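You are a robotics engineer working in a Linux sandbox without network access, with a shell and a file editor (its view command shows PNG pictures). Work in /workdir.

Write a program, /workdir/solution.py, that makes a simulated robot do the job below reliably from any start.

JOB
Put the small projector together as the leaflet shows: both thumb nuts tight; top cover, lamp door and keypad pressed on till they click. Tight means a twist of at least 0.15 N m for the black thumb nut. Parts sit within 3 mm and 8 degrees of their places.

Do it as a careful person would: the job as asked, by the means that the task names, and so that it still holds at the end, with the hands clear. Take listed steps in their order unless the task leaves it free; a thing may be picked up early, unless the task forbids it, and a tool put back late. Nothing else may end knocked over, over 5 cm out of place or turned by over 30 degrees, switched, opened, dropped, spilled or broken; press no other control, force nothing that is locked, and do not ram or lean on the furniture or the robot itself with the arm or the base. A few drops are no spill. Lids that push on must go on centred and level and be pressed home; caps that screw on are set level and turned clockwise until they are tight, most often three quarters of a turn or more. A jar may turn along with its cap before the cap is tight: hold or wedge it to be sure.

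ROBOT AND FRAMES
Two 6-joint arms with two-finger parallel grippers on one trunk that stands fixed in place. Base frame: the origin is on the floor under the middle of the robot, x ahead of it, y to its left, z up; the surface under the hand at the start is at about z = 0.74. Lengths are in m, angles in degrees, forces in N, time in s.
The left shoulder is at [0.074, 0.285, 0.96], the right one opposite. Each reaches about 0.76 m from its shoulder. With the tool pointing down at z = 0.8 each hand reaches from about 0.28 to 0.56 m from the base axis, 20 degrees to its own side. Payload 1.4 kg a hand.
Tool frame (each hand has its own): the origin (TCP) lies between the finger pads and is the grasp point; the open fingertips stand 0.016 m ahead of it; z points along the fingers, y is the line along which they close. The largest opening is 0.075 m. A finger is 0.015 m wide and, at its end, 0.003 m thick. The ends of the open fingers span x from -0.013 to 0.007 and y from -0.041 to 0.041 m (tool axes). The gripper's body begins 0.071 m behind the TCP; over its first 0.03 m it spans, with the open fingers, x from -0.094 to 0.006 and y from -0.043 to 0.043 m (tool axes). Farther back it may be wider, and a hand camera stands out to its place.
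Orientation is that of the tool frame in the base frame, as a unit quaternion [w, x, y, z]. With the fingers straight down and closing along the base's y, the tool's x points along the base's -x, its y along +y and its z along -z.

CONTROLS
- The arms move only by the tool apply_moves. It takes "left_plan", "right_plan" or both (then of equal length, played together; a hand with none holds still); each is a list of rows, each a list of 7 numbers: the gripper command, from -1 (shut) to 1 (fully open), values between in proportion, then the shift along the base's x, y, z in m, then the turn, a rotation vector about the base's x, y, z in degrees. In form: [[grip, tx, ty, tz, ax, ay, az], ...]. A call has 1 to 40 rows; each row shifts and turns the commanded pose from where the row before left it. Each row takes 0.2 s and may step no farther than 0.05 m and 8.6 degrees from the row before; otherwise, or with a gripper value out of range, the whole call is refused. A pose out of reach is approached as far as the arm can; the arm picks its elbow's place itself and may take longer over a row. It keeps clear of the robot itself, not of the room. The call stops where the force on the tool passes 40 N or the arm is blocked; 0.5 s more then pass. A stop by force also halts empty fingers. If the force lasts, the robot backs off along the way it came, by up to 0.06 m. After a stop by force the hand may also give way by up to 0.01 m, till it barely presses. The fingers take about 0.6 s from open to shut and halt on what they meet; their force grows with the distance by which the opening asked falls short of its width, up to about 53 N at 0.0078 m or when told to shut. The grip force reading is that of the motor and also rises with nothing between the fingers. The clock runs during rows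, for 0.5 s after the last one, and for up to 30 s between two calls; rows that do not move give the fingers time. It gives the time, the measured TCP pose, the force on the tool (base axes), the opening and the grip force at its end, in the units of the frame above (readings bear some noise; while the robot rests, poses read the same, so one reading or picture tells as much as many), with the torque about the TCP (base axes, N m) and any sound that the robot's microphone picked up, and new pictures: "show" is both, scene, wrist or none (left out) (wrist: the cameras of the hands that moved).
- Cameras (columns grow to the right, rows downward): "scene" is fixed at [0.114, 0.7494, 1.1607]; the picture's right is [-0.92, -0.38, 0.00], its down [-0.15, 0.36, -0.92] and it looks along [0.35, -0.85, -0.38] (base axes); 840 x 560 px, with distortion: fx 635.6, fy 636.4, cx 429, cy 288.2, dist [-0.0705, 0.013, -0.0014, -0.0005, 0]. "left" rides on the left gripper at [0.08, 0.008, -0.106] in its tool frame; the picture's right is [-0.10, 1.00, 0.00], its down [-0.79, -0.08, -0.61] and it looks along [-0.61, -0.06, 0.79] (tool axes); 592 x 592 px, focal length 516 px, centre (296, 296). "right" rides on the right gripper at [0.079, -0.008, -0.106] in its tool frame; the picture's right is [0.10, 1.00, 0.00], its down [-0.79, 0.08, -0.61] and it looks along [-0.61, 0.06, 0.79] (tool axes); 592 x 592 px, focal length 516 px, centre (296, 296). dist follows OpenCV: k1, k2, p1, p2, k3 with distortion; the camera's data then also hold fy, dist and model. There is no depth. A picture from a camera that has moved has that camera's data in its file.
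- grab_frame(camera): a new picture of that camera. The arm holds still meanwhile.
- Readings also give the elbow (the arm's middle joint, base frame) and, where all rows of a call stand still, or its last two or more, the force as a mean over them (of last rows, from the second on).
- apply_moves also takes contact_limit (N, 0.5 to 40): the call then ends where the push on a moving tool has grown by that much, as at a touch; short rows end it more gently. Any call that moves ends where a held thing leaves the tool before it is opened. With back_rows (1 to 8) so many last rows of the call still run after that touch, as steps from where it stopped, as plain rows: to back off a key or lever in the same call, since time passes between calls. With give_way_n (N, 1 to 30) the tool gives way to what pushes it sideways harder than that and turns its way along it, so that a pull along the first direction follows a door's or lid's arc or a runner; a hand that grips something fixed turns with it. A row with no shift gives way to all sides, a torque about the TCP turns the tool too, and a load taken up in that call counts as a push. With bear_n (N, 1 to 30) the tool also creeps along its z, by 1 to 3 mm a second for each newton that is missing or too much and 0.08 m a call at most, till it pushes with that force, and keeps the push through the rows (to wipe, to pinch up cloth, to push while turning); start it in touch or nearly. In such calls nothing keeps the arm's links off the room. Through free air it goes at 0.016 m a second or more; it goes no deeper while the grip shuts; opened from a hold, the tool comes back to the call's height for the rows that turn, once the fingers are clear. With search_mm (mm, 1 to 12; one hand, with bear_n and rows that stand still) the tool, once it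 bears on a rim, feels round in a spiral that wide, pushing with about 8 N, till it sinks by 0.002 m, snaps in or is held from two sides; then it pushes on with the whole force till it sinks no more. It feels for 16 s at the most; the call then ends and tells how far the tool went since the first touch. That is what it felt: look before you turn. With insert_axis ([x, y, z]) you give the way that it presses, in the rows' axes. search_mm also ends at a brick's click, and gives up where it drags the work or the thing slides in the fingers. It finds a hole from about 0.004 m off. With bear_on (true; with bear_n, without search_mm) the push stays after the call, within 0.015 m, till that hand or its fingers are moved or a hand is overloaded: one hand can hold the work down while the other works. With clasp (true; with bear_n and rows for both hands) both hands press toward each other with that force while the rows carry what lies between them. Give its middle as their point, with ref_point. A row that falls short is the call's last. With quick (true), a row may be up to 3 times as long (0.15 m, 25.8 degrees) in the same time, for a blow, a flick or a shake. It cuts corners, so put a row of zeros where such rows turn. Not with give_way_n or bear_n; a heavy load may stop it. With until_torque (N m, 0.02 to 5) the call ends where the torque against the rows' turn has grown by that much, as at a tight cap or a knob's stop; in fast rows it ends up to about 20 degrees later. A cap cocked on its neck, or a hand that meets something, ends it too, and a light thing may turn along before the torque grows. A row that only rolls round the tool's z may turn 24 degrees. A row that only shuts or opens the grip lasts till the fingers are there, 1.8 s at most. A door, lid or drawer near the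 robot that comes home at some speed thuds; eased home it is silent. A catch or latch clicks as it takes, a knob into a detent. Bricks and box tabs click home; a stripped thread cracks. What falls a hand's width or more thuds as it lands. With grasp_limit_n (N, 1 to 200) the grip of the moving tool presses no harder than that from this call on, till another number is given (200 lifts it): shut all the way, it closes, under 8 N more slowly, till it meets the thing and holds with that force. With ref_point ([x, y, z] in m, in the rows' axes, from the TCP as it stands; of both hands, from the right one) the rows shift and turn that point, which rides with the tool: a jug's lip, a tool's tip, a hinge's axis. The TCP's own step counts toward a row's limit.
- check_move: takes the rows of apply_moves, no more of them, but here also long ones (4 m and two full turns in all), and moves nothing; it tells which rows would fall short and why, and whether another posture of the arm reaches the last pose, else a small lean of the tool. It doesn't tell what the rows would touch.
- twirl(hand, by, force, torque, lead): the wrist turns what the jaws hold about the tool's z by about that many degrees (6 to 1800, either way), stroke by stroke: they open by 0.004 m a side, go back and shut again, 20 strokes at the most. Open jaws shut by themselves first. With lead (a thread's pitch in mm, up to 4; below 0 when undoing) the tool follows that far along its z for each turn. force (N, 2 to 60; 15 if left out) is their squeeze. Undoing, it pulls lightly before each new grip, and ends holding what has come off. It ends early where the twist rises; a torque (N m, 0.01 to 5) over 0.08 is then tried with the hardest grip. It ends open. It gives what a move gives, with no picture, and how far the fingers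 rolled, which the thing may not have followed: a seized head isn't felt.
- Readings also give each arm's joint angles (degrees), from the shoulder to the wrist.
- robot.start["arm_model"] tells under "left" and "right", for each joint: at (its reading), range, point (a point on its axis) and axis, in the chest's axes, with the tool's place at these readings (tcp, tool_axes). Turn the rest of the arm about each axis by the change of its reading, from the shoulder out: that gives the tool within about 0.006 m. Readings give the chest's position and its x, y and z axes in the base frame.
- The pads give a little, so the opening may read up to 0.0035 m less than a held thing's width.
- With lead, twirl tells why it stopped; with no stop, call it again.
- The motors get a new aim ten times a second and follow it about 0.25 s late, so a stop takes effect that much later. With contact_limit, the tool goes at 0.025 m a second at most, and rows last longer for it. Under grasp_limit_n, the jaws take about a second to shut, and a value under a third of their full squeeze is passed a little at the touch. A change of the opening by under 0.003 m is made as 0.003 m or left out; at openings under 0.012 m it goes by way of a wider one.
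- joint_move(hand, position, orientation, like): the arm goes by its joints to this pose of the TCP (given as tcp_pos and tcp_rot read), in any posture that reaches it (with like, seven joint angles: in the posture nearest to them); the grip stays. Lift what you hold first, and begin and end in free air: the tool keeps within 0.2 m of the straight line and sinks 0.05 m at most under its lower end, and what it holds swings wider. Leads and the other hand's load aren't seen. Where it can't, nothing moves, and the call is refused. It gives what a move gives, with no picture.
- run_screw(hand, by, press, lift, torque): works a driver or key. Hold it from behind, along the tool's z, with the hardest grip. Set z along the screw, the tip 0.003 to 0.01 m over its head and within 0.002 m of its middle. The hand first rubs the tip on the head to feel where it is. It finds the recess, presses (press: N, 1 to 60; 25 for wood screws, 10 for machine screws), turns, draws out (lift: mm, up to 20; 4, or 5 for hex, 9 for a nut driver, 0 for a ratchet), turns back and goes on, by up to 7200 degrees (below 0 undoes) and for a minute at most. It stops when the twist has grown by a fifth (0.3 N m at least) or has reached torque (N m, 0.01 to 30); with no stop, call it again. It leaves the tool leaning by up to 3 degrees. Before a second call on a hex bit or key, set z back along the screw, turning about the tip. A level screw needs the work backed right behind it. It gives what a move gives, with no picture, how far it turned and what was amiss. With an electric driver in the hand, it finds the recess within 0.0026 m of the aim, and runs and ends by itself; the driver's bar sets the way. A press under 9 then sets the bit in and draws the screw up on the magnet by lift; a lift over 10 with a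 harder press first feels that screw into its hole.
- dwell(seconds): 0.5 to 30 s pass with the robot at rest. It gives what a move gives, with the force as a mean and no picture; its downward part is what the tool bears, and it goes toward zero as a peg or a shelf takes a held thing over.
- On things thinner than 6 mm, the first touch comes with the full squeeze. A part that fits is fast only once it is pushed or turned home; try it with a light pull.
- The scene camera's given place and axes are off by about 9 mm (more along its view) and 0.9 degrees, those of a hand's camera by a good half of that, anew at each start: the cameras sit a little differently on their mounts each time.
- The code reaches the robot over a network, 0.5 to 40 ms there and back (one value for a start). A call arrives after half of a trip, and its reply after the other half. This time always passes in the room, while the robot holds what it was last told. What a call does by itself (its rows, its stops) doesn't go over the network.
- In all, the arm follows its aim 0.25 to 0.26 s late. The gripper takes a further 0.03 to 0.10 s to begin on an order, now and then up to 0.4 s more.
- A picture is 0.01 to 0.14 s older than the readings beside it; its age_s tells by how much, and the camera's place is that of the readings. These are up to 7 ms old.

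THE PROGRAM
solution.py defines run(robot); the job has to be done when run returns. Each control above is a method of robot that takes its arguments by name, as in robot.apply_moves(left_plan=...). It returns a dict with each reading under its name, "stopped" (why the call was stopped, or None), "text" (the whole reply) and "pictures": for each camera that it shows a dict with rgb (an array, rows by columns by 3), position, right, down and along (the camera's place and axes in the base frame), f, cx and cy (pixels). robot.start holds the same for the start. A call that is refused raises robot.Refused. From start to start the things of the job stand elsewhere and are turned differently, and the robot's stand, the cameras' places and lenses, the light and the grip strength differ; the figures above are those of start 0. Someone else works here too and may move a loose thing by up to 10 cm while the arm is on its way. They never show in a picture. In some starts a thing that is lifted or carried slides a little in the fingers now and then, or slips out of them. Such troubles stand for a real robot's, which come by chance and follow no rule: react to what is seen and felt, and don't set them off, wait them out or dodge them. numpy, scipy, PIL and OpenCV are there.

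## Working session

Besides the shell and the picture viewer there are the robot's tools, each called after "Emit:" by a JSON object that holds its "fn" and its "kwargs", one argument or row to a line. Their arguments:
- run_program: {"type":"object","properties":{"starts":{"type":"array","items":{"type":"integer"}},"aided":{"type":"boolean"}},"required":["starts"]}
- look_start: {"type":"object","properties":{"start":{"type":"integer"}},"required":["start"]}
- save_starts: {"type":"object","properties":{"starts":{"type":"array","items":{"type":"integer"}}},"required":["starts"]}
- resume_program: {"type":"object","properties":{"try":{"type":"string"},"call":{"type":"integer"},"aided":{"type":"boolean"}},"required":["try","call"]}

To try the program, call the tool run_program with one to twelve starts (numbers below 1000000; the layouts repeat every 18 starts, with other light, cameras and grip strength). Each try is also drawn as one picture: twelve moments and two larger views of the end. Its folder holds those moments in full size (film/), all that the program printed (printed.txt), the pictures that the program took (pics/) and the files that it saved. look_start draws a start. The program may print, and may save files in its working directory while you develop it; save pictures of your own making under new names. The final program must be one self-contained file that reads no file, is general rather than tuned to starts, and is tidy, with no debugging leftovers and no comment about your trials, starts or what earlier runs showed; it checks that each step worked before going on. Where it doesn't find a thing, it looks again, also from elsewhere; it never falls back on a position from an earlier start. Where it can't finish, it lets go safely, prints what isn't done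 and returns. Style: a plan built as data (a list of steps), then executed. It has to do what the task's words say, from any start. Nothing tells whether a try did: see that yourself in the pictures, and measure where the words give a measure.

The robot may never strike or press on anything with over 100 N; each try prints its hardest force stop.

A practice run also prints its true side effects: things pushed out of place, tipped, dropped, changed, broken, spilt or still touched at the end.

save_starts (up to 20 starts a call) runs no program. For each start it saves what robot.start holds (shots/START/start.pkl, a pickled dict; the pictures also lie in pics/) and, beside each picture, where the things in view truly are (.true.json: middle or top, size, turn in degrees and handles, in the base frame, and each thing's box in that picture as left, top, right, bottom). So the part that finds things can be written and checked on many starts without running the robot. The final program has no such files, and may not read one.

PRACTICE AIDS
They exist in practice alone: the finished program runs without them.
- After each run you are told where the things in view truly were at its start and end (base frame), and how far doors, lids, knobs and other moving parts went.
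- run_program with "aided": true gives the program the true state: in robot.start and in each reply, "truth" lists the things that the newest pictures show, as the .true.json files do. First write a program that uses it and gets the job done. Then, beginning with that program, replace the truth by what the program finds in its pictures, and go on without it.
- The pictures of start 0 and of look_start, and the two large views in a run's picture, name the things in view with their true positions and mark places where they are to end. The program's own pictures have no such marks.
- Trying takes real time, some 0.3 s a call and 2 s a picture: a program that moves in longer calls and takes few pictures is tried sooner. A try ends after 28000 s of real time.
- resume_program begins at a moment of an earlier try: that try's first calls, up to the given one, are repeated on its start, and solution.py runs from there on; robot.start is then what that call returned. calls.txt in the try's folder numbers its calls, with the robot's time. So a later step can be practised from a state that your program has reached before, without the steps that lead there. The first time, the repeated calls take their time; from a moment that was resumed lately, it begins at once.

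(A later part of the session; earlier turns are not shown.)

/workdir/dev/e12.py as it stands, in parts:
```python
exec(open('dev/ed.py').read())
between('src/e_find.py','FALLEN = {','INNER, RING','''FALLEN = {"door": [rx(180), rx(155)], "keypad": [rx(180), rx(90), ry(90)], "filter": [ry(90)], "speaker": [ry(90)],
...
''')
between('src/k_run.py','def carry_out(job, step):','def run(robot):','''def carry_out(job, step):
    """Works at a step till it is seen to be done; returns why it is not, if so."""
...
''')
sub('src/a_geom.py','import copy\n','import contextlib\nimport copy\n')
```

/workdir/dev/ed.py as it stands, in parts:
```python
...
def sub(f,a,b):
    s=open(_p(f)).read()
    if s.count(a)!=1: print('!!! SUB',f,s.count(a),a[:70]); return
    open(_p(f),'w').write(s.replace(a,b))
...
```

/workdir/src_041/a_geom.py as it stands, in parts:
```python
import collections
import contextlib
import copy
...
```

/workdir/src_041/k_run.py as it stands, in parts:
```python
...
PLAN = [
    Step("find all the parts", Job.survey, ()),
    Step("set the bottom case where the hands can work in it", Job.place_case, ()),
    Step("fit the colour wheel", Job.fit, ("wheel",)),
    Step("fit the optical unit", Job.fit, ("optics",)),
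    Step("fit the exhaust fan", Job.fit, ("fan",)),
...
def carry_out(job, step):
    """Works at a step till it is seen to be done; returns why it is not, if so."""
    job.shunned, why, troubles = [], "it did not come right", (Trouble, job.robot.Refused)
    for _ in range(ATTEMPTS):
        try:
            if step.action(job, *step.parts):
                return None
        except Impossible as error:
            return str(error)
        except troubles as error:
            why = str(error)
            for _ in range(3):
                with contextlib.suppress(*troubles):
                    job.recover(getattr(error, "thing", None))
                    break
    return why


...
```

```bash
cd /workdir && cat src/d_fit.py src/e_find.py
```

```text
# ------------------------------------------------- fitting models to pictures

BENCH = 0.74
TABLE_COLOUR = np.array([92.0, 125.0, 166.0])
SIDE_LIGHT = np.array([0.58, 0.6, 0.64])
TO_OPPONENT = np.array([[1 / 3, 1 / 3, 1 / 3], [1.0, -1.0, 0.0], [0.0, -1.0, 1.0]]).T


def disc(radius):
    return cv2.getStructuringElement(cv2.MORPH_ELLIPSE, (2 * radius + 1, 2 * radius + 1))


def lit(shape, T, faces, rays, camera):
    """Colours of the faces that a camera's rays meet: brighter the more they face up, and glossy at a glancing look."""
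    normals, ways = shape.normals[faces] @ T[:3, :3].T, np.c_[rays, np.ones(len(rays))] @ camera[:3, :3].T
    gloss = 70 * (1 - np.abs(np.sum(normals * ways, 1)) / np.linalg.norm(ways, axis=1)) ** 5
    return shape.colours[faces] * (SIDE_LIGHT + (1 - SIDE_LIGHT) * np.clip(normals[:, 2:], -0.5, 1)) + gloss[:, None]


class View:
    """A hand camera's picture, with the camera's pose and the fingers that hide part of it."""

    def __init__(self, picture, camera, fingers=(), gain=None):
        self.f, self.centre = picture["f"], np.array([picture["cx"], picture["cy"]]) - 0.5
        self.camera, self.fingers = camera, list(fingers)
        self.raw = cv2.GaussianBlur(np.asarray(picture["rgb"], np.float32), (0, 0), 0.7)
        self.size = self.raw.shape[1::-1]
        self.gain = self.balance(np.ones(3) if gain is None else gain)
        self.rgb = (self.raw * self.gain).astype(np.float32)
        self.opponent = (self.rgb @ TO_OPPONENT).astype(np.float32)

    def balance(self, otherwise):
        """Gains that give the bench its usual colour."""
        pixels = self.raw[::4, ::4].reshape(-1, 3) + 1
        r, g, b = pixels.T
        bench = (g > 45) & (r < 0.87 * g) & (r > 0.45 * g) & (b > 1.1 * g) & (b < 1.6 * g)
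        if bench.sum() < 400:
            return otherwise
        shades = pixels[bench]
        brighter = shades[:, 1] >= np.percentile(shades[:, 1], 25)
        return TABLE_COLOUR / np.median(shades[brighter], 0)

    def pixels(self, points):
        """Pixels of points given in the camera's frame."""
        return points[:, :2] / np.maximum(points[:, 2:], 1e-3) * self.f + self.centre

    def project(self, points):
        return self.pixels(carry(inv(self.camera), np.atleast_2d(points)))

    def on_level(self, pixels, z):
        ways = np.c_[(np.atleast_2d(pixels) - self.centre) / self.f, np.ones(len(np.atleast_2d(pixels)))]
        ways = ways @ self.camera[:3, :3].T
        reach = (z - self.camera[2, 3]) / np.minimum(ways[:, 2], -0.05)
        return self.camera[:3, 3] + ways * reach[:, None]

    def inside(self, pixels, margin=0.0):
        return np.all((pixels >= margin) & (pixels <= np.array(self.size) - 1 - margin), 1)

    def sample(self, image, pixels):
        grid = pixels.astype(np.float32)
        return cv2.remap(image, grid[..., 0], grid[..., 1], cv2.INTER_LINEAR, borderMode=cv2.BORDER_REPLICATE)

    def cover(self, scene, margin=0):
        """A mask of the pixels that a scene covers."""
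        mask = np.zeros(self.size[::-1], np.uint8)
        for shape, T in scene:
            spots = np.clip(self.project(carry(T, shape.corners)), -4000, 4000).astype(np.int32)
            for corners in np.split(spots, shape.starts[1:]):
                cv2.fillConvexPoly(mask, cv2.convexHull(corners), 1)
        return cv2.dilate(mask, disc(margin)) > 0

    def hidden(self):
        """The pixels that the hand takes up."""
        mask = self.cover(self.fingers, 6)
        mask[int(0.8 * len(mask)):] = True
        return mask

    def bare(self):
        """For each pixel, how much it looks like the bench, in the light or in a shadow."""
        r, g, b = np.log(cv2.GaussianBlur(self.rgb, (0, 0), 1.2) / TABLE_COLOUR + 0.01).transpose(2, 0, 1)
        off = ((r - g) / 0.15) ** 2 + ((b - g) / 0.11) ** 2 + ((g + 0.2) / 0.6) ** 4
        return (1 / (1 + off ** 3)).astype(np.float32)

    def without_colours(self):
        lean = copy.copy(self)
        lean.raw = lean.rgb = lean.opponent = None
        return lean

    def draw(self, pixels, scene):
        """Depth, scene index, face and colour that the scene shows at these pixels."""
        rays = (pixels - self.centre) / self.f
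        depth, thing, face = np.full(len(rays), 9.0), np.full(len(rays), -1), np.full(len(rays), -1)
        colour = np.tile(TABLE_COLOUR * 0.88, (len(rays), 1))
        back = inv(self.camera)
        for index, (shape, T) in enumerate(scene):
            faces = shape.cast(back @ T, rays, depth)
            hit = faces >= 0
            thing[hit], face[hit] = index, faces[hit]
            colour[hit] = lit(shape, T, faces[hit], rays[hit], self.camera)
        return depth, thing, face, colour


SWELL = 0.6


class Outline:
    """The points on a thing's edges that a view should show, and what the picture has near them."""

    def __init__(self, view, shape, T, others=(), most=900):
        self.view = view
        local = inv(view.camera) @ T
        e = shape.edge_points
        sight = e[:, :3] - inv(local)[:3, 3]
        front1, front2 = np.sum(sight * e[:, 6:9], 1) < 0, np.sum(sight * e[:, 9:12], 1) < 0
        rim = front1 != front2
        seen = carry(local, e[:, :3])
        keep = (rim | (front1 & front2 & (e[:, 12] == 0))) & (seen[:, 2] > 0.03) & view.inside(view.pixels(seen), 4)
        keep = np.flatnonzero(keep)
        if len(keep) > 3 * most:
            keep = keep[np.linspace(0, len(keep) - 1, 3 * most).astype(int)]
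        e, sight, rim, seen = e[keep], sight[keep], rim[keep], seen[keep]
        across = np.cross(sight, e[:, 3:6])
        across /= np.linalg.norm(across, axis=1)[:, None] + 1e-12
        n1, n2, bevel = e[:, 6:9], e[:, 9:12], e[:, 13:14] * (1 - e[:, 12:13])
        across *= np.where(np.sum(across * (n1 + n2), 1) < 0, -1, 1)[:, None]
        normal = (across @ local[:3, :3].T)[:, :2]
        normal /= np.linalg.norm(normal, axis=1)[:, None] + 1e-12
        spots = view.pixels(seen)
        n = len(spots)
        scene = [(shape, T), *others, *view.fingers]
        probes = np.vstack([spots + normal * step for step in (-0.6, 0.6, -2.0, 2.0)])
        depth, thing, face, colour = (a.reshape(4, n, *a.shape[1:]) for a in view.draw(probes, scene))
        own = (thing == 0) & (shape.owner[face * (thing == 0)] == e[:, 15])
        good = (own[0] | own[1]) & (depth[:2].min(0) > seen[:, 2] - 0.002)
        good &= ~((thing[2:] > 0) & (depth[2:] < seen[:, 2])).any(0)
        self.inner, self.outer = colour[2] @ TO_OPPONENT, colour[3] @ TO_OPPONENT
        contrast = np.linalg.norm(self.outer - self.inner, axis=1)
        good &= (contrast > 14) & (np.abs(colour[0] - colour[2]).max(1) + np.abs(colour[1] - colour[3]).max(1) < 25)
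        nearer = np.where((np.sum(across * n1, 1) < np.sum(across * n2, 1))[:, None], n1, n2)
        points = e[:, :3] - bevel * np.where(rim[:, None], nearer, (n1 + n2) / 2)
        good = np.flatnonzero(good)
        if len(good) > most:
            good = good[np.linspace(0, len(good) - 1, most).astype(int)]
        self.points, self.normal, self.solid = points[good], normal[good], e[good, 15].astype(int)
        self.inner, self.outer = self.inner[good], self.outer[good]
        self.trust = e[good, 14] * np.clip(contrast[good] / 50, 0.3, 1) * np.where(rim[good] | (bevel[good, 0] == 0), 1, 0.4)
        self.spots = view.pixels(carry(local, self.points))

    def __len__(self):
        return len(self.points)

    def by_direction(self, weights=1.0):
        """How much the points tell of a shift in each of several directions of the picture."""
        angles = np.radians(np.arange(0, 180, 15))
        return (self.trust * weights) @ (self.normal @ [np.cos(angles), np.sin(angles)]) ** 2

    def search(self, reach):
        """Rates each place within reach pixels across each edge, and keeps the best few."""
        steps = np.arange(-reach - 3, reach + 3.01, 0.5)
        along = self.normal[:, ::-1] * (-1, 1)
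        line = self.spots[:, None] + self.normal[:, None] * steps[:, None]
        shades = sum(self.view.sample(self.view.opponent, line + along[:, None] * k) for k in (-1.2, 0, 1.2)) / 3
        wanted = self.outer - self.inner
        contrast = np.linalg.norm(wanted, axis=1)[:, None]
        level = np.einsum("nsc,nc->ns", shades, wanted / contrast)
        slope = level[:, 4:] - level[:, :-4]
        before, after = shades[:, 1:-11], shades[:, 11:-1]
        step = after - before
        rise = level[:, 11:-1] - level[:, 1:-11]
        likeness = np.clip(rise / (np.linalg.norm(step, axis=2) + 2), 0, 1) ** 2
        weights = np.array([0.5, 1.0, 1.0])
        off = sum(np.sum(((found - due[:, None]) * weights) ** 2, 2) for found, due in ((before, self.inner), (after, self.outer)))
        middle = slope[:, 4:-4]
        quality = np.clip(middle / (0.3 * contrast + 3), 0, 1) * likeness / (1 + off / 60 ** 2)
        left, right = slope[:, 3:-5], slope[:, 5:-3]
        quality *= (middle >= left) & (middle > right)
        best = np.argsort(-quality, 1)[:, :4]
        pick = lambda a: np.take_along_axis(a, best, 1)
        bend = np.minimum(pick(left + right - 2 * middle), -1e-6)
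        self.found = steps[6:-6][best] + np.clip(0.25 * pick(left - right) / bend, -0.25, 0.25)
        self.quality = pick(quality)

    def misses(self, local, spread):
        """For a pose in the camera: pixels to the matching edges, their weights, the points, the slopes."""
        seen = carry(local, self.points)
        moved = np.sum((self.view.pixels(seen) - self.spots) * self.normal, 1)
        miss = self.found - moved[:, None]
        weight = self.quality / (1 + (miss / spread) ** 2) ** 2
        best = weight.argmax(1)
        rows = np.arange(len(best))
        slopes = np.c_[self.normal, -np.sum(self.normal * seen[:, :2], 1) / seen[:, 2]] * (self.view.f / seen[:, 2:])
        return miss[rows, best], weight[rows, best] * self.trust, seen, slopes

    def best_shift(self, reach):
        """The shift in the picture that puts the most points on edges."""
        grid = np.mgrid[-reach:reach + 1, -reach:reach + 1].reshape(2, -1).T
        grid = grid[np.hypot(*grid.T) <= reach]
        steps = np.arange(-reach, reach + 1)
        table = (self.quality[:, :, None] / (1 + ((self.found[:, :, None] - steps) / 2.0) ** 2)).max(1)
        index = np.rint(self.normal @ grid.T).astype(int) + reach
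        votes = self.trust @ np.take_along_axis(table, index, 1)
        return grid[np.argmax(votes * (1 - 0.1 * np.sum(grid ** 2, 1) / reach ** 2))]


class Fit:
    """A fitted pose, the share of edge points that matched, in all and in the worst direction, and the picture's information."""

    def __init__(self, T, share=0.0, worst=0.0, count=0, information=None):
        self.T, self.share, self.worst, self.count = T, share, worst, count
        self.information = np.zeros((6, 6)) if information is None else information


def twist(T, reference):
    """Shift (mm) and turn (degrees) that take the reference pose to T."""
    return np.r_[(T[:3, 3] - reference[:3, 3]) * 1000, turn_of(T[:3, :3] @ reference[:3, :3].T)]


def twisted(T, by):
    return pose(T[:3, 3] + by[:3] / 1000, turn(by[3:]) @ T[:3, :3])


def belief(shift, turning, axes=np.eye(3)):
    """Information matrix of spreads in mm and degrees along and about the given axes."""
    spreads = np.r_[np.ones(3) * shift, np.ones(3) * turning]
    frame = np.kron(np.eye(2), axes)
    return frame @ np.diag(spreads ** -2.0) @ frame.T


def fit_pose(view, shape, T, prior, others=(), reach=14, expected=None):
    """Moves a thing's model from pose T onto its edges in the picture, all of which may show a little too far out or in."""
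    expected = T if expected is None else expected
    back, R = inv(view.camera), view.camera[:3, :3]
    result = Fit(T)
    for span, spreads in ((reach, (5, 4, 3, 3, 2)), (7, (3, 2, 2, 1.5)), (4, (1.5, 1, 1, 1))):
        if span > reach:
            continue
        outline = Outline(view, shape, T, others)
        if len(outline) < 12:
            return Fit(T)
        outline.search(span)
        if span > 7:
            shift = outline.best_shift(span)
            depth = carry(back @ T, outline.points)[:, 2].mean()
            T = shifted(T, R @ np.r_[shift * depth / view.f, 0])
        noise = 0.5 * np.sqrt(max(1.0, outline.trust.sum() / 25))
        for spread in spreads:
            miss, weight, seen, slopes = outline.misses(back @ T, spread)
            slopes = slopes @ R.T
            arms = carry(view.camera, seen) - T[:3, 3]
            J = np.c_[slopes / 1000, np.radians(np.cross(arms, slopes))]
            weighted = (J - weight @ J / (weight.sum() + (noise / SWELL) ** 2)).T * weight / noise ** 2
            information, pull = weighted @ J, weighted @ miss - prior @ twist(T, expected)
            T = twisted(T, np.linalg.solve(information + prior, pull))
        miss, weight = outline.misses(back @ T, 2.5)[:2]
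        matched = np.clip(weight / outline.trust / 0.35, 0, 1) * (np.abs(miss) < 1.8)
        worst = np.min((outline.by_direction(matched) + 4) / (outline.by_direction() + 4))
        result = Fit(T, float(matched @ outline.trust / outline.trust.sum()), float(worst), len(outline), information)
    return result



# ---------------------------------------------------- finding things by their looks

# the turns by which a part may come to rest: the slim ones tip over easily, and some only get so by a fall
SLIM = {"fan": [rx(90), rx(-90)], **{kind: [rx(90)] for kind in ("wheel", "filter", "speaker", "ballast", "spacer")}}
LYING = {**SLIM, "nut": [rx(90), rx(64.5)], "blower": [rx(90)], "lamp": [rx(90), ry(90)], "optics": [rx(-90), ry(90), ry(-90)]}
FALLEN = {"door": [rx(180), rx(155)], "keypad": [rx(180), rx(90), ry(90)], "filter": [ry(90)], "speaker": [ry(90)],
          **{kind: [rx(180)] for kind in ("nut", "blower", "mains", "video")}}
INNER, RING = 96, 48


def poised(kind, R):
    """The pose in which a thing that is turned so touches the ground, with its middle over the origin."""
    corners = KINDS[kind].shape.corners @ R.T
    middle = (corners.min(0) + corners.max(0)) / 2
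    return pose((-middle[0], -middle[1], -corners[:, 2].min() * (R[2, 2] < 1)), R)


@functools.cache
def stances(kind):
    """The poses in which a thing may rest, upright first."""
    return [poised(kind, R) for R in (np.eye(3), *LYING.get(kind, ()), *FALLEN.get(kind, ()))]


def stance_of(kind, T):
    return max(stances(kind), key=lambda rest: rest[2, :3] @ T[2, :3])


def at_rest(kind, T):
    """The pose near T in which a thing rests flat on the bench."""
    rest = stance_of(kind, T)
    moved = T @ inv(rest)
    return flat(*moved[:2, 3], BENCH, yaw_of(moved)) @ rest


def shades(rgb):
    """Colours as a brightness, two tints, and the leeway of the tints."""
    r, g, b = np.moveaxis(rgb, -1, 0)
    light = (r + g + b) / 3
    red, blue = (r - g) / (light + 40), (b - g) / (light + 40)
    return np.array([np.log(light + 40), red, blue, 0.085 + 0.35 * np.maximum(np.abs(red), np.abs(blue))])


def alike(found, due):
    """How well shades agree with those that are due."""
    off = ((found[0] - due[0]) / 0.3) ** 2 + ((found[1] - due[1]) ** 2 + (found[2] - due[2]) ** 2) / due[3] ** 2
    return 1 / (1 + off / 2) ** 2


def evenly(items, count):
    return items[np.linspace(0, len(items) - 1, count).astype(int)]


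@functools.cache
def sketches(kind, shape, stance, elevation):
    """A thing as seen from -x at each of some yaws: the yaws, points on it and round it, and its shades."""
    rest = stances(kind)[stance]
    period = 360 // KINDS[kind].symmetry if abs(rest[2, 2]) > 0.99 else 180 if kind in SLIM else 360
    yaws = np.arange(0, period, 10 if length(KINDS[kind].size) > 0.1 else 15)
    R = ry(elevation) @ np.array([[0, 0, 1], [-1, 0, 0], [0, -1, 0]])
    camera = pose(carry(rest, KINDS[kind].middle) - R[:, 2] * (0.35 + length(KINDS[kind].size)), R)
    points, colours = [], []
    for yaw in yaws:
        T = flat(0, 0, 0, yaw) @ rest
        seen = carry(inv(camera) @ T, shape.corners)
        spots = seen[:, :2] / seen[:, 2:]
        step = np.sqrt(np.ptp(spots, axis=0).prod() / 500)
        grid = np.stack(np.meshgrid(*(np.arange(a - 4 * step, b + 4 * step, step) for a, b in zip(spots.min(0), spots.max(0)))), -1)
        rays, depth = grid.reshape(-1, 2), np.full(grid[..., 0].size, 9.0)
        faces = shape.cast(inv(camera) @ T, rays, depth)
        away = cv2.distanceTransform((faces < 0).reshape(grid.shape[:2]).astype(np.uint8), cv2.DIST_L2, 3).ravel()
        inner, ring = evenly(np.flatnonzero(away == 0), INNER), evenly(np.flatnonzero((away > 1.5) & (away < 3.5)), RING)
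        nearest = np.r_[inner, inner[np.linalg.norm(rays[ring, None] - rays[inner], axis=2).argmin(1)]]
        points.append(carry(camera, np.c_[rays[np.r_[inner, ring]], np.ones(len(nearest))] * depth[nearest, None]))
        colours.append(lit(shape, T, faces[nearest], rays[nearest], camera))
    return yaws, np.moveaxis(points, -1, 0).astype(np.float32), shades(np.array(colours)).astype(np.float32)


class Finder:
    """Rates poses of things by the colours that a view has on them and round them."""

    def __init__(self, view, hidden, where, bare, level=BENCH):
        self.view, self.level = view, level
        shown = ~hidden
        shown[[0, -1]], shown[:, [0, -1]] = False, False
        self.layers = np.array([*shades(cv2.GaussianBlur(view.rgb, (0, 0), 1.3))[:3], bare, shown], np.float32).reshape(5, -1)
        self.seeds = (cv2.blur(bare, (5, 5)) < 0.6) & shown & where

    def rate(self, places, headings, points, colours):
        """Scores of sketches, given by their points and shades, at places and turned by headings."""
        c, s = (f(np.radians(headings)).astype(np.float32)[..., None] for f in (np.cos, np.sin))
        x, y, z = points
        px, py, pz = np.moveaxis((places - self.view.camera[:3, 3]).astype(np.float32)[..., None, :], -1, 0)
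        x, y, z = px + c * x - s * y, py + s * x + c * y, pz + z
        u, v, w = (a * x + b * y + d * z for a, b, d in self.view.camera[:3, :3].T.astype(np.float32))
        scale = np.float32(self.view.f) / np.maximum(w, np.float32(0.01))
        column, row = (np.clip(a * scale + np.float32(middle + 0.5), 0, size - 1).astype(np.int32)
                       for a, middle, size in zip((u, v), self.view.centre, self.view.size))
        *found, bare, shown = self.layers.take(row * self.view.size[0] + column, 1)
        agreed, n = alike(found, colours), round(x.shape[-1] * INNER / (INNER + RING))
        inner = ((0.7 * agreed + 0.3 * (1 - bare)) * shown)[..., :n].sum(-1) / (shown[..., :n].sum(-1) + 1e-3)
        ring = (np.maximum(bare, 0.7 * (1 - agreed)) * shown)[..., n:].sum(-1) / (shown[..., n:].sum(-1) + 1e-3)
        share = shown.mean(-1)
        return inner * (0.3 + 0.7 * ring) * np.clip(0.55 + 0.6 * share, 0, 1) * (share > 0.35)

    def sightings(self, kind, shape, stance, least=0.42):
        """The likeliest poses of a thing in this stance, with their scores."""
        view, rest, size = self.view, stances(kind)[stance], KINDS[kind].size
        spacing = np.clip(size[:2].min() / 7, 0.003, 0.03)
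        every = max(2, int(spacing * view.f / 1.3 / (view.camera[2, 3] - BENCH)))
        pixels = np.argwhere(self.seeds[::every, ::every])[:, ::-1] * every
        places = view.on_level(pixels, self.level + carry(rest, KINDS[kind].middle)[2])
        sight = places - view.camera[:3, 3]
        headings = np.degrees(np.arctan2(sight[:, 1], sight[:, 0]))
        elevations = np.rint(np.degrees(np.arctan2(-sight[:, 2], np.hypot(sight[:, 0], sight[:, 1]))) / 12).astype(int) * 12
        places[:, 2], rated = self.level, []
        for elevation in np.unique(elevations[elevations > 0]).tolist():
            k = np.flatnonzero(elevations == elevation)
            yaws, points, colours = sketches(kind, shape, stance, elevation)
            rough = self.rate(places[k, None], headings[k, None], points[..., 4::8], colours[..., 4::8])
            i, j = np.unravel_index(np.argsort(-rough, axis=None)[:400], rough.shape)
            scores = self.rate(places[k[i]], headings[k[i]], points[:, j], colours[:, j])
            rated += [(score, a, yaws[b], points[:, b], colours[:, b]) for score, a, b in zip(scores, k[i], j) if score > 0.8 * least]
        rated.sort(key=lambda item: -item[0])
        found = []
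        while rated and len(found) < (10 if size.max() > 0.1 else 5):
            _, k, yaw, points, colours = rated[0]
            place, heading = places[k], headings[k]
            rated = [item for item in rated if length(places[item[1]] - place) > 0.4 * size[:2].max()
                     or abs(wrap(item[2] - yaw, 360 / KINDS[kind].symmetry)) > 40]
            for step in (1, 1, 0.5, 0.5, 0.25):
                moves = (np.indices((3, 3, 3)).reshape(3, -1).T - 1) * step
                tried = place + moves * (spacing, spacing, 0), heading + moves[:, 2] * 4
                scores = self.rate(*tried, points, colours)
                place, heading = (values[scores.argmax()] for values in tried)
            found.append((float(scores.max()), flat(*place, heading + yaw) @ rest))
        return [item for item in found if item[0] > least]


def as_expected(view, scene):
    """For each pixel, how much it looks as the scene or the bare bench should."""
    rows, columns = np.indices(view.size[::-1])[:, ::2, ::2]
    due = view.draw(np.c_[columns.ravel(), rows.ravel()], scene)[3].reshape(*rows.shape, 3)
    agreed = cv2.dilate(alike(shades(view.rgb[::2, ::2]), shades(due)).astype(np.float32), disc(1))
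    return np.maximum(view.bare, cv2.resize(np.minimum(1, 1.6 * agreed), view.size))


def perches(view, kind, T, relief):
    """A pose moved along the line of sight till the thing rests on what is under it: level, and tipped each way."""
    body, middle = box_points(KINDS[kind].shape, 0.004), carry(T, KINDS[kind].middle)
    sight = (middle - view.camera[:3, 3]) / (view.camera[2, 3] - middle[2])
    for R in [np.eye(3)] + [turn(rz(angle)[:, 0] * 22) for angle in range(0, 360, 60)]:
        tipped = pose(middle - R @ middle, R) @ T
        for P in (shifted(tipped, sight * depth) for depth in np.arange(-0.05, 0.04, 0.003)):
            points = carry(P, body)
            if np.mean(points[:, 2] < relief.layers[0][relief.cells(points)]) > 0.04:
                break
        yield P


def pixels_over(view, shape, T):
    """A grid of pixels over a thing, also beyond the picture, and which of them the hand leaves free."""
    spots = view.project(carry(T, shape.corners))
    step = max(1.0, np.sqrt(np.ptp(spots, axis=0).prod() / 2500))
    pixels = np.stack(np.meshgrid(*(np.arange(a, b, step) for a, b in zip(spots.min(0), spots.max(0)))), -1).reshape(-1, 2)
    column, row = np.clip(np.rint(pixels), 0, np.array(view.size) - 1).astype(int).T
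    return pixels, view.inside(pixels) & ~view.hidden[row, column], shades(view.rgb[row, column]), step


def resemblance(view, shape, T, others):
    """How well the picture has a thing's colours at T, how well those of the scene without it, and how much would show."""
    pixels, free, found, _ = pixels_over(view, shape, T)
    _, thing, _, colour = view.draw(pixels, [(shape, T), *others])
    shown = free & (thing == 0)
    agreed = [alike(found, shades(due))[shown].sum() / max(1, shown.sum()) for due in (colour, view.draw(pixels, others)[3])]
    return *agreed, shown.sum() / max(1, np.sum(view.draw(pixels, [(shape, T)])[1] == 0))


def stands_free(view, shape, T, others):
    """What share of a thing's surroundings in the picture is bench or holder."""
    taken = view.hidden | view.cover([(shape, T), *others], 3)
    ring = view.cover([(shape, T)], 12) & ~taken
    found = shades(view.rgb[ring])
    ground = np.maximum(view.bare[ring], alike(found, shades(np.array(HOLDER_GREY, float))))
    return (np.sum(ground > 0.4) + 1) / (len(ground) + 1)


def preference(view, shape, A, B, others):
    """How clearly the picture favours a thing's pose A over B, judged where the two would look different."""
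    pixels, free, found, step = pixels_over(view, shape, A)
    (_, one, _, first), (_, other, _, second) = (view.draw(pixels, [(shape, T), *others]) for T in (A, B))
    telling = free & (one <= 0) & (other <= 0) & (np.abs(first - second).max(1) > 45)
    return np.sum((alike(found, shades(first)) - alike(found, shades(second)))[telling]) / (telling.sum() + 120 / step ** 2)
```

```bash
cd /workdir && cat src/e_map.py
```

```text
# ------------------------------- where things are, and how the arms are misread

TWO_FACED = ("fan", "cover", "case")
LARGE = ("case", "cover", "holder")
HALF_TURN = flat(0, 0, 0, 180)
NUDGED = np.array([5, 5, 0, 0, 0, 6])
SLID = np.array([5, 0.5, 5, 2, 9, 2])


def lever(T, point):
    """Turns a twist about a pose's origin into the same twist about another point."""
    x, y, z = np.radians(point - T[:3, 3]) * 1000
    M = np.eye(6)
    M[:3, 3:] = [[0, z, -y], [-z, 0, x], [y, -x, 0]]
    return M


def axes_of(T):
    return np.kron(np.eye(2), T[:3, :3])


def scene_of(things):
    return [(thing.shape, thing.T) for thing in things]


class Thing:
    """One thing of the job. It stands on the bench, or rides with a hand or another thing."""

    def __init__(self, name, kind, slot):
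        self.name, self.kind, self.slot, self.shape = name, KINDS[kind], slot, KINDS[kind].shape
        self.sort, self.parent, self.local, self.last, self.fitted = kind, None, None, None, False
        self.merit, self.facing, self.grounded, self.fast, self.fallen = 0.0, 0.0, True, False, False
        self.looks, self.hops, self.searches, self.sightings, self.doubted_up = self.shape, 0, 0, 0, np.zeros(3)

    @property
    def T(self):
        if self.local is None:
            raise Lost(self)
        return self.local if self.parent is None else self.parent.T @ self.local

    @property
    def known(self):
        return self.local is not None and (not isinstance(self.parent, Thing) or self.parent.known)

    @property
    def certain(self):
        """Whether it is known, and also which way round it stands."""
        return self.known and (self.sort not in TWO_FACED or self.facing > 0.25)

    @property
    def middle(self):
        return carry(self.T, self.kind.middle)

    def forget(self):
        if self.known:
            self.last, self.searches, self.sightings = self.middle, 0, 0
        self.parent, self.local, self.fitted, self.fast, self.merit, self.facing = None, None, False, False, 0.0, 0.0

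    def rides_with(self, other):
        return self.parent is other or isinstance(self.parent, Thing) and self.parent.rides_with(other)

    def slopes(self, size):
        """How the pose follows the map's numbers."""
        H = np.zeros((6, size))
        if self.parent is not None:
            H = lever(self.parent.T, self.T[:3, 3]) @ self.parent.slopes(size)
        H[:, self.slot] = np.eye(6) if self.parent is None else axes_of(self.parent.T)
        return H

    def correct(self, by):
        self.local = twisted(self.local, by)


class Calibration:
    """Takes an arm's readings to the true poses of its camera and its fingers.

    The numbers are: six joint offsets, the wrist's sag, the shoulder's shift and tilt, the twist of
    the camera's mount, and a further twist that holds only near the present pose."""

    SPREADS = np.r_[2, 2, 2, 3.5, 2, 2, 1.0, 6, 6, 6, 0.4, 0.4, 5, 5, 5, 0.4, 0.4, 0.4, 0.9, 0.9, 0.9, 0.15, 0.15, 0.15]

    def __init__(self, side, mount, slot):
        self.side, self.mount, self.slot = side, mount, slot
        self.numbers = np.zeros(len(self.SPREADS))
        self.fingers = inv(mount)
        self.read = self.viewed = self.cached = None

    def camera(self, read, numbers=None):
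        x = self.numbers if numbers is None else numbers
        q = joints_of(self.side, read)
        true = q + x[:6]
        true[3] += x[6] * np.hypot(read[0, 2], read[1, 2])
        root = pose(shoulder(self.side))
        base = twisted(root, np.r_[x[7:12], 0]) @ inv(root)
        mount = self.mount @ twisted(np.eye(4), x[12:18] + x[18:])
        return base @ tool_of(self.side, true) @ inv(tool_of(self.side, q)) @ read @ mount

    def reading_for(self, T):
        """The pose that the arm reads when its fingers truly are at T."""
        read = T
        for _ in range(3):
            read = read @ inv(self.camera(read) @ self.fingers) @ T
            read = pose(read[:3, 3], turn(turn_of(read)))
        return read

    @property
    def overreach(self):
        """How much farther ahead than it reads the arm is taken to stand."""
        return max(0.0, self.numbers[7] / 1000)

    def set_reading(self, read):
        self.read, self.cached = read, None
        self.T = self.camera(read) @ self.fingers

    def slopes(self, size):
        if self.cached is None:
            steps = np.eye(len(self.numbers)) * 0.01
            moved = [self.camera(self.read, self.numbers + step) @ self.fingers for step in steps]
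            self.cached = np.array([twist(T, self.T) for T in moved]).T / 0.01
        H = np.zeros((6, size))
        H[:, self.slot] = self.cached
        return H

    def correct(self, by):
        self.numbers = self.numbers + by
        self.T = self.camera(self.read) @ self.fingers


class Map:
    """A Kalman filter over the poses of all things and the calibrations of both arms."""

    def __init__(self, mounts):
        count = len(Calibration.SPREADS)
        self.eyes = {hand: Calibration(SIDES[hand], mount, slice(k * count, (k + 1) * count))
                     for k, (hand, mount) in enumerate(mounts.items())}
        names = [(name, name) for name in KINDS if name not in ("spacer", "nut")]
        names += [(f"{kind} {k}", kind) for kind in ("spacer", "nut") for k in (1, 2)]
        self.things = {name: Thing(name, kind, slice(2 * count + 6 * k, 2 * count + 6 * k + 6))
                       for k, (name, kind) in enumerate(names)}
        self.P = np.diag(np.r_[Calibration.SPREADS, Calibration.SPREADS, np.ones(6 * len(names) + 6)] ** 2)

    def __getitem__(self, name):
        return self.things[name]

    def known(self, *without):
        return [t for t in self.things.values() if t.known and t not in without]

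    def loose(self):
        """The things that stand on the bench by themselves, or have yet to be found there."""
        return [t for t in self.things.values() if t.parent is None and t.sort != "leaflet"]

    def put(self, thing, T, spreads, parent=None):
        """Sets a thing's pose anew, with spreads along and about its parent's axes."""
        thing.parent, thing.local = parent, T if parent is None else inv(parent.T) @ T
        self.P[thing.slot], self.P[:, thing.slot] = 0, 0
        self.loosen(thing, np.maximum(spreads, 0.1))

    def trial(self, model, T, spreads):
        """A thing that is only supposed, and looks like the model, to be tried against a picture."""
        thing = Thing(model.name, model.sort, slice(len(self.P) - 6, len(self.P)))
        thing.shape, thing.looks, thing.doubted_up = model.looks, model.looks, model.doubted_up
        self.put(thing, T, spreads)
        return thing

    def whole(self, thing):
        """The solids of a thing and of all that rides on it."""
        riders = [t for t in self.things.values() if t.parent is thing]
        return thing.shape.solids + [solid.moved(t.local) for t in riders for solid in self.whole(t)]

    def put_turned(self, thing, T):
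        """Gives a thing another of the poses in which it looks the same."""
        thing.local = thing.local @ inv(thing.T) @ T

    def loosen(self, thing, spreads):
        self.P[thing.slot, thing.slot] += np.diag(np.asarray(spreads, float) ** 2)

    def attend(self, view):
        """Makes a view the present one of its camera; what held only near the last one fades."""
        eye = view.eye
        eye.set_reading(view.read)
        if eye.viewed is not None:
            distance, angle = gap_between(eye.viewed, view.read)
            kept = 0.9 * np.exp(-distance / 0.1 - angle / 40)
            part = np.arange(eye.slot.stop - 6, eye.slot.stop)
            self.P[part] *= kept
            self.P[:, part] *= kept
            self.P[part, part] += (1 - kept ** 2) * Calibration.SPREADS[-6:] ** 2
            eye.correct(np.r_[np.zeros(len(eye.numbers) - 6), (kept - 1) * eye.numbers[-6:]])
        stretch = length(posture_of(eye.side, eye.T)[1:3]) - 0.503
        self.flex(eye, 400 * eye.overreach * np.clip(stretch / 0.015, 0, 1))
        eye.viewed = view.read
        self.aim(view)

    def aim(self, view):
        view.camera = view.eye.T @ inv(view.eye.fingers)
        view.fingers = [(view.mask, view.eye.T)]

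    def in_sight(self, view):
        """The things that may show in a view."""
        shown = []
        for thing in self.known():
            x, y, z = carry(inv(view.camera), thing.middle)
            if max(abs(x), abs(y)) < 0.6 * z + 0.6 * length(thing.kind.size):
                shown.append(thing)
        return shown

    def others(self, view, thing):
        return scene_of(other for other in self.in_sight(view) if other is not thing)

    def doubt(self, view, thing):
        """Slopes and covariance of a thing's pose as the view's camera would see it."""
        size = len(self.P)
        H = thing.slopes(size) - lever(view.eye.T, thing.T[:3, 3]) @ view.eye.slopes(size)
        return H, H @ self.P @ H.T + np.eye(6) * 0.03 ** 2

    def reach(self, view, thing, S):
        """How many pixels from where it is expected a thing with this covariance may show."""
        distance = max(0.1, length(thing.middle - view.camera[:3, 3]))
        spread = np.sqrt(np.diag(S)[:3].max()) / 1000 + np.radians(np.sqrt(np.diag(S)[3:].max())) * length(thing.kind.size) / 3
        return int(np.clip(3 * spread / distance * view.f, 7, 70))

    def is_sharp(self, view, thing):
        """Whether it is known to within a few pixels where a thing shows."""
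        return self.reach(view, thing, self.doubt(view, thing)[1]) < 24

    def match(self, view, thing, start=None, slack=None, others=None):
        """Fits a thing to the picture, as far from where it is expected as the doubt allows."""
        H, S = self.doubt(view, thing)
        if slack is not None:
            S = S + (H[:, thing.slot] * np.square(slack)) @ H[:, thing.slot].T
        reach = self.reach(view, thing, S) if start is None else 14
        others = self.others(view, thing) if others is None else others
        fit = fit_pose(view, thing.shape, thing.T if start is None else start, np.linalg.inv(S), others, reach, thing.T)
        if reach > 20:
            fit = fit_pose(view, thing.shape, fit.T, np.linalg.inv(S), others, 10, thing.T)
        change = twist(fit.T, thing.T)
        fit.surprise, fit.doubt = float(change @ np.linalg.solve(S, change)), S
        return fit

    def learn(self, view, thing, fit):
        """Takes a fit into the map."""
        H, S = self.doubt(view, thing)
        pull = (fit.information + np.linalg.inv(fit.doubt)) @ twist(fit.T, thing.T)
        gain = self.P @ H.T @ np.linalg.inv(np.eye(6) + fit.information @ S)
        change = gain @ pull
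        self.P -= gain @ fit.information @ H @ self.P
        self.P = (self.P + self.P.T) / 2
        self.correct(change)
        self.aim(view)
        thing.sightings += 1
        if thing.sort in TWO_FACED and thing.parent is None and thing.facing < 1.5:
            others = scene_of(t for t in self.in_sight(view) if t is not thing and not t.rides_with(thing))
            thing.facing += preference(view, thing.looks, thing.T, thing.T @ HALF_TURN, others)
            if thing.facing < 0:
                self.put_turned(thing, thing.T @ HALF_TURN)
                thing.facing *= -1

    def measure(self, H, off, noise):
        """Learns that what the slopes H tell of, and what now is off by so much, is zero but for some noise."""
        gain = self.P @ H.T @ np.linalg.inv(H @ self.P @ H.T + np.diag(np.square(noise)))
        self.P -= gain @ H @ self.P
        self.correct(-gain @ off)

    def resting(self, kind, T):
        """The pose near T in which a thing rests flat on the bench, or on the holder."""
        rest, holder = at_rest(kind, T), self["holder"]
        on_holder = holder.known and np.all(np.abs(carry(inv(holder.T), rest[:3, 3]))[:2] < holder.shape.high[:2])
        return raised(rest, FLOOR / 1000 * (on_holder and kind not in LARGE))

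    def ground(self, thing):
        """Learns that a thing rests flat on the bench or on the holder, unless it stands across the holder's edge."""
        holder, corners, level = self["holder"], carry(thing.T, thing.shape.corners), BENCH
        if thing is not holder:
            feet = carry(inv(holder.T), corners[corners[:, 2] < corners[:, 2].min() + 0.0085])
            beyond = (np.abs(feet[:, :2]) - holder.shape.high[:2]).max(1)
            if beyond.min() < 0.002 and beyond.max() > -0.002:
                return
            level += FLOOR / 1000 * (beyond.max() < 0)
        axis = thing.T[:3, :3] @ stance_of(thing.sort, thing.T)[2, :3]
        lean = np.degrees(np.cross((0, 0, 1), axis))
        foot = thing.T[2, 3] + ((corners - thing.T[:3, 3]) @ axis).min() * (lean_of(thing.T) > 45)
        self.measure(thing.slopes(len(self.P))[2:5], np.r_[(foot - level) * 1000, lean[:2]], (0.25, 0.2, 0.2))

    def correct(self, change):
        for item in [*self.eyes.values(), *self.known()]:
            item.correct(change[item.slot])

    def touches(self, thing, host, S, within):
        """Learns that a thing is as high as the pose S on its host, if it was taken to be within so many mm of that."""
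        H = thing.slopes(len(self.P)) - lever(host.T, thing.T[:3, 3]) @ host.slopes(len(self.P))
        off = twist(thing.T, host.T @ S)
        if abs(off[2]) < within:
            self.measure(H[2:3], off[2:3], [0.4])

    def flex(self, eye, spread):
        """Allows for the give of an arm that bears on something or is at full stretch."""
        part = np.arange(eye.slot.stop - 6, eye.slot.stop - 3)
        self.P[part, part] += spread ** 2

    def locate(self, view, thing, slack=None, start=None):
        """Fits a thing where it should be, or within some slack of that, and notes whether the fit is good."""
        fit = self.match(view, thing, start, slack)
        due = (0.5 if slack is None else 0.6) - 0.08 * (thing.parent is not None)
        fit.good = fit.count >= 25 and fit.surprise < 35 and fit.share >= due - 0.15 and fit.worst > 0.38 * (thing.sort in LARGE)
        if fit.good and fit.share < due:
            fit.good = resemblance(view, thing.shape, fit.T, self.others(view, thing))[0] > 0.5
        return fit

    def observe(self, view, thing, wanted):
        """Learns from a thing if it is there, or has only been nudged, or has turned in the fingers; returns the fit."""
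        fit, wider = self.locate(view, thing), []
        if thing.parent is view.eye and not (fit.good and fit.worst > 0.45):
            slack, pivot = SLID, view.eye.T @ flat(0, 0, 0.008)
            starts = [None] + [pivot @ pose((0, 0, 0), ry(angle)) @ inv(pivot) @ thing.T for angle in (-12, -8, -4, 4, 8, 12)]
            wider = [self.locate(view, thing, slack, start) for start in starts]
        elif not fit.good and (wanted or self.has_gone(view, thing, fit)):
            slack = NUDGED
            wider = [self.locate(view, thing, slack)]
        best = max(wider, key=lambda other: other.good * other.share, default=fit)
        if best.good and best.share > (fit.share + 0.1) * fit.good:
            self.loosen(thing, slack)
            fit = best
        if fit.good:
            self.learn(view, thing, fit)
        return fit

    def has_gone(self, view, thing, fit):
        """Whether a picture shows bare bench where a loose thing should stand."""
        ahead = carry(inv(view.camera) @ thing.T, thing.shape.corners)[:, 2].min() > 0
        if thing.parent is not None or thing.sort == "leaflet" or fit.count < 60 or fit.share > 0.45 or not ahead:
            return False
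        place = view.cover([(thing.shape, thing.T)]) & ~view.hidden & ~view.cover(self.others(view, thing), 3)
        return np.sum(view.bare[place] > 0.5) > 100 + place.sum() * (0.2 if thing.sort in LARGE else 0.5)
```

```bash
cd /workdir && python - <<'E'
exec(open('dev/ed.py').read())
sub('src/a_geom.py','import collections\n','''"""Puts the small projector together as its leaflet shows.

The hand cameras find the things by fitting solid models to their pictures. One Kalman filter holds the poses of
the things and the errors of the arms' readings. The steps of PLAN are worked at in turn, each till it is seen,
felt or heard to be done. Poses are 4 x 4 matrices in m; twists, spreads and models are in mm and degrees.
"""

import collections
''')
sub('src/k_run.py','''    """Works at a step till it is seen to be done; returns why it is not, if so."""
    job.shunned, why, troubles = [], "it did not come right", (Trouble, job.robot.Refused)
''','''    """Works at a step till it is seen to be done; returns why it is not, if so.

    A refused call counts as trouble too, and so does a fit or a search that has nothing to go on."""
    job.shunned, why, troubles = [], "it did not come right", (Trouble, job.robot.Refused, ValueError)
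''')
E
./mk.sh && rm -rf src_043 && cp -r src src_043 && cp solution.py /tmp/solution_043.py && python -c "
import ast,re
s=open('solution.py').read(); ast.parse(s)
print(len(s.splitlines()),'lines; longest',max(map(len,s.splitlines())))
print([w for w in ('open(','pickle','DEV','truth','import os','time.') if w in s])
print(re.findall(r'.*print\(.*',s))
import solution; print(len(solution.PLAN))
"
```

```text
2945 lines; longest 143
[]
['            print(f"Could not {step.words}: {why}. Neither this nor the {len(PLAN) - index - 1} steps after it are done.")', '        print("The projector is put together.")', '        print(f"Could not {LAST_STEP.words}: {why}.")']
24
```

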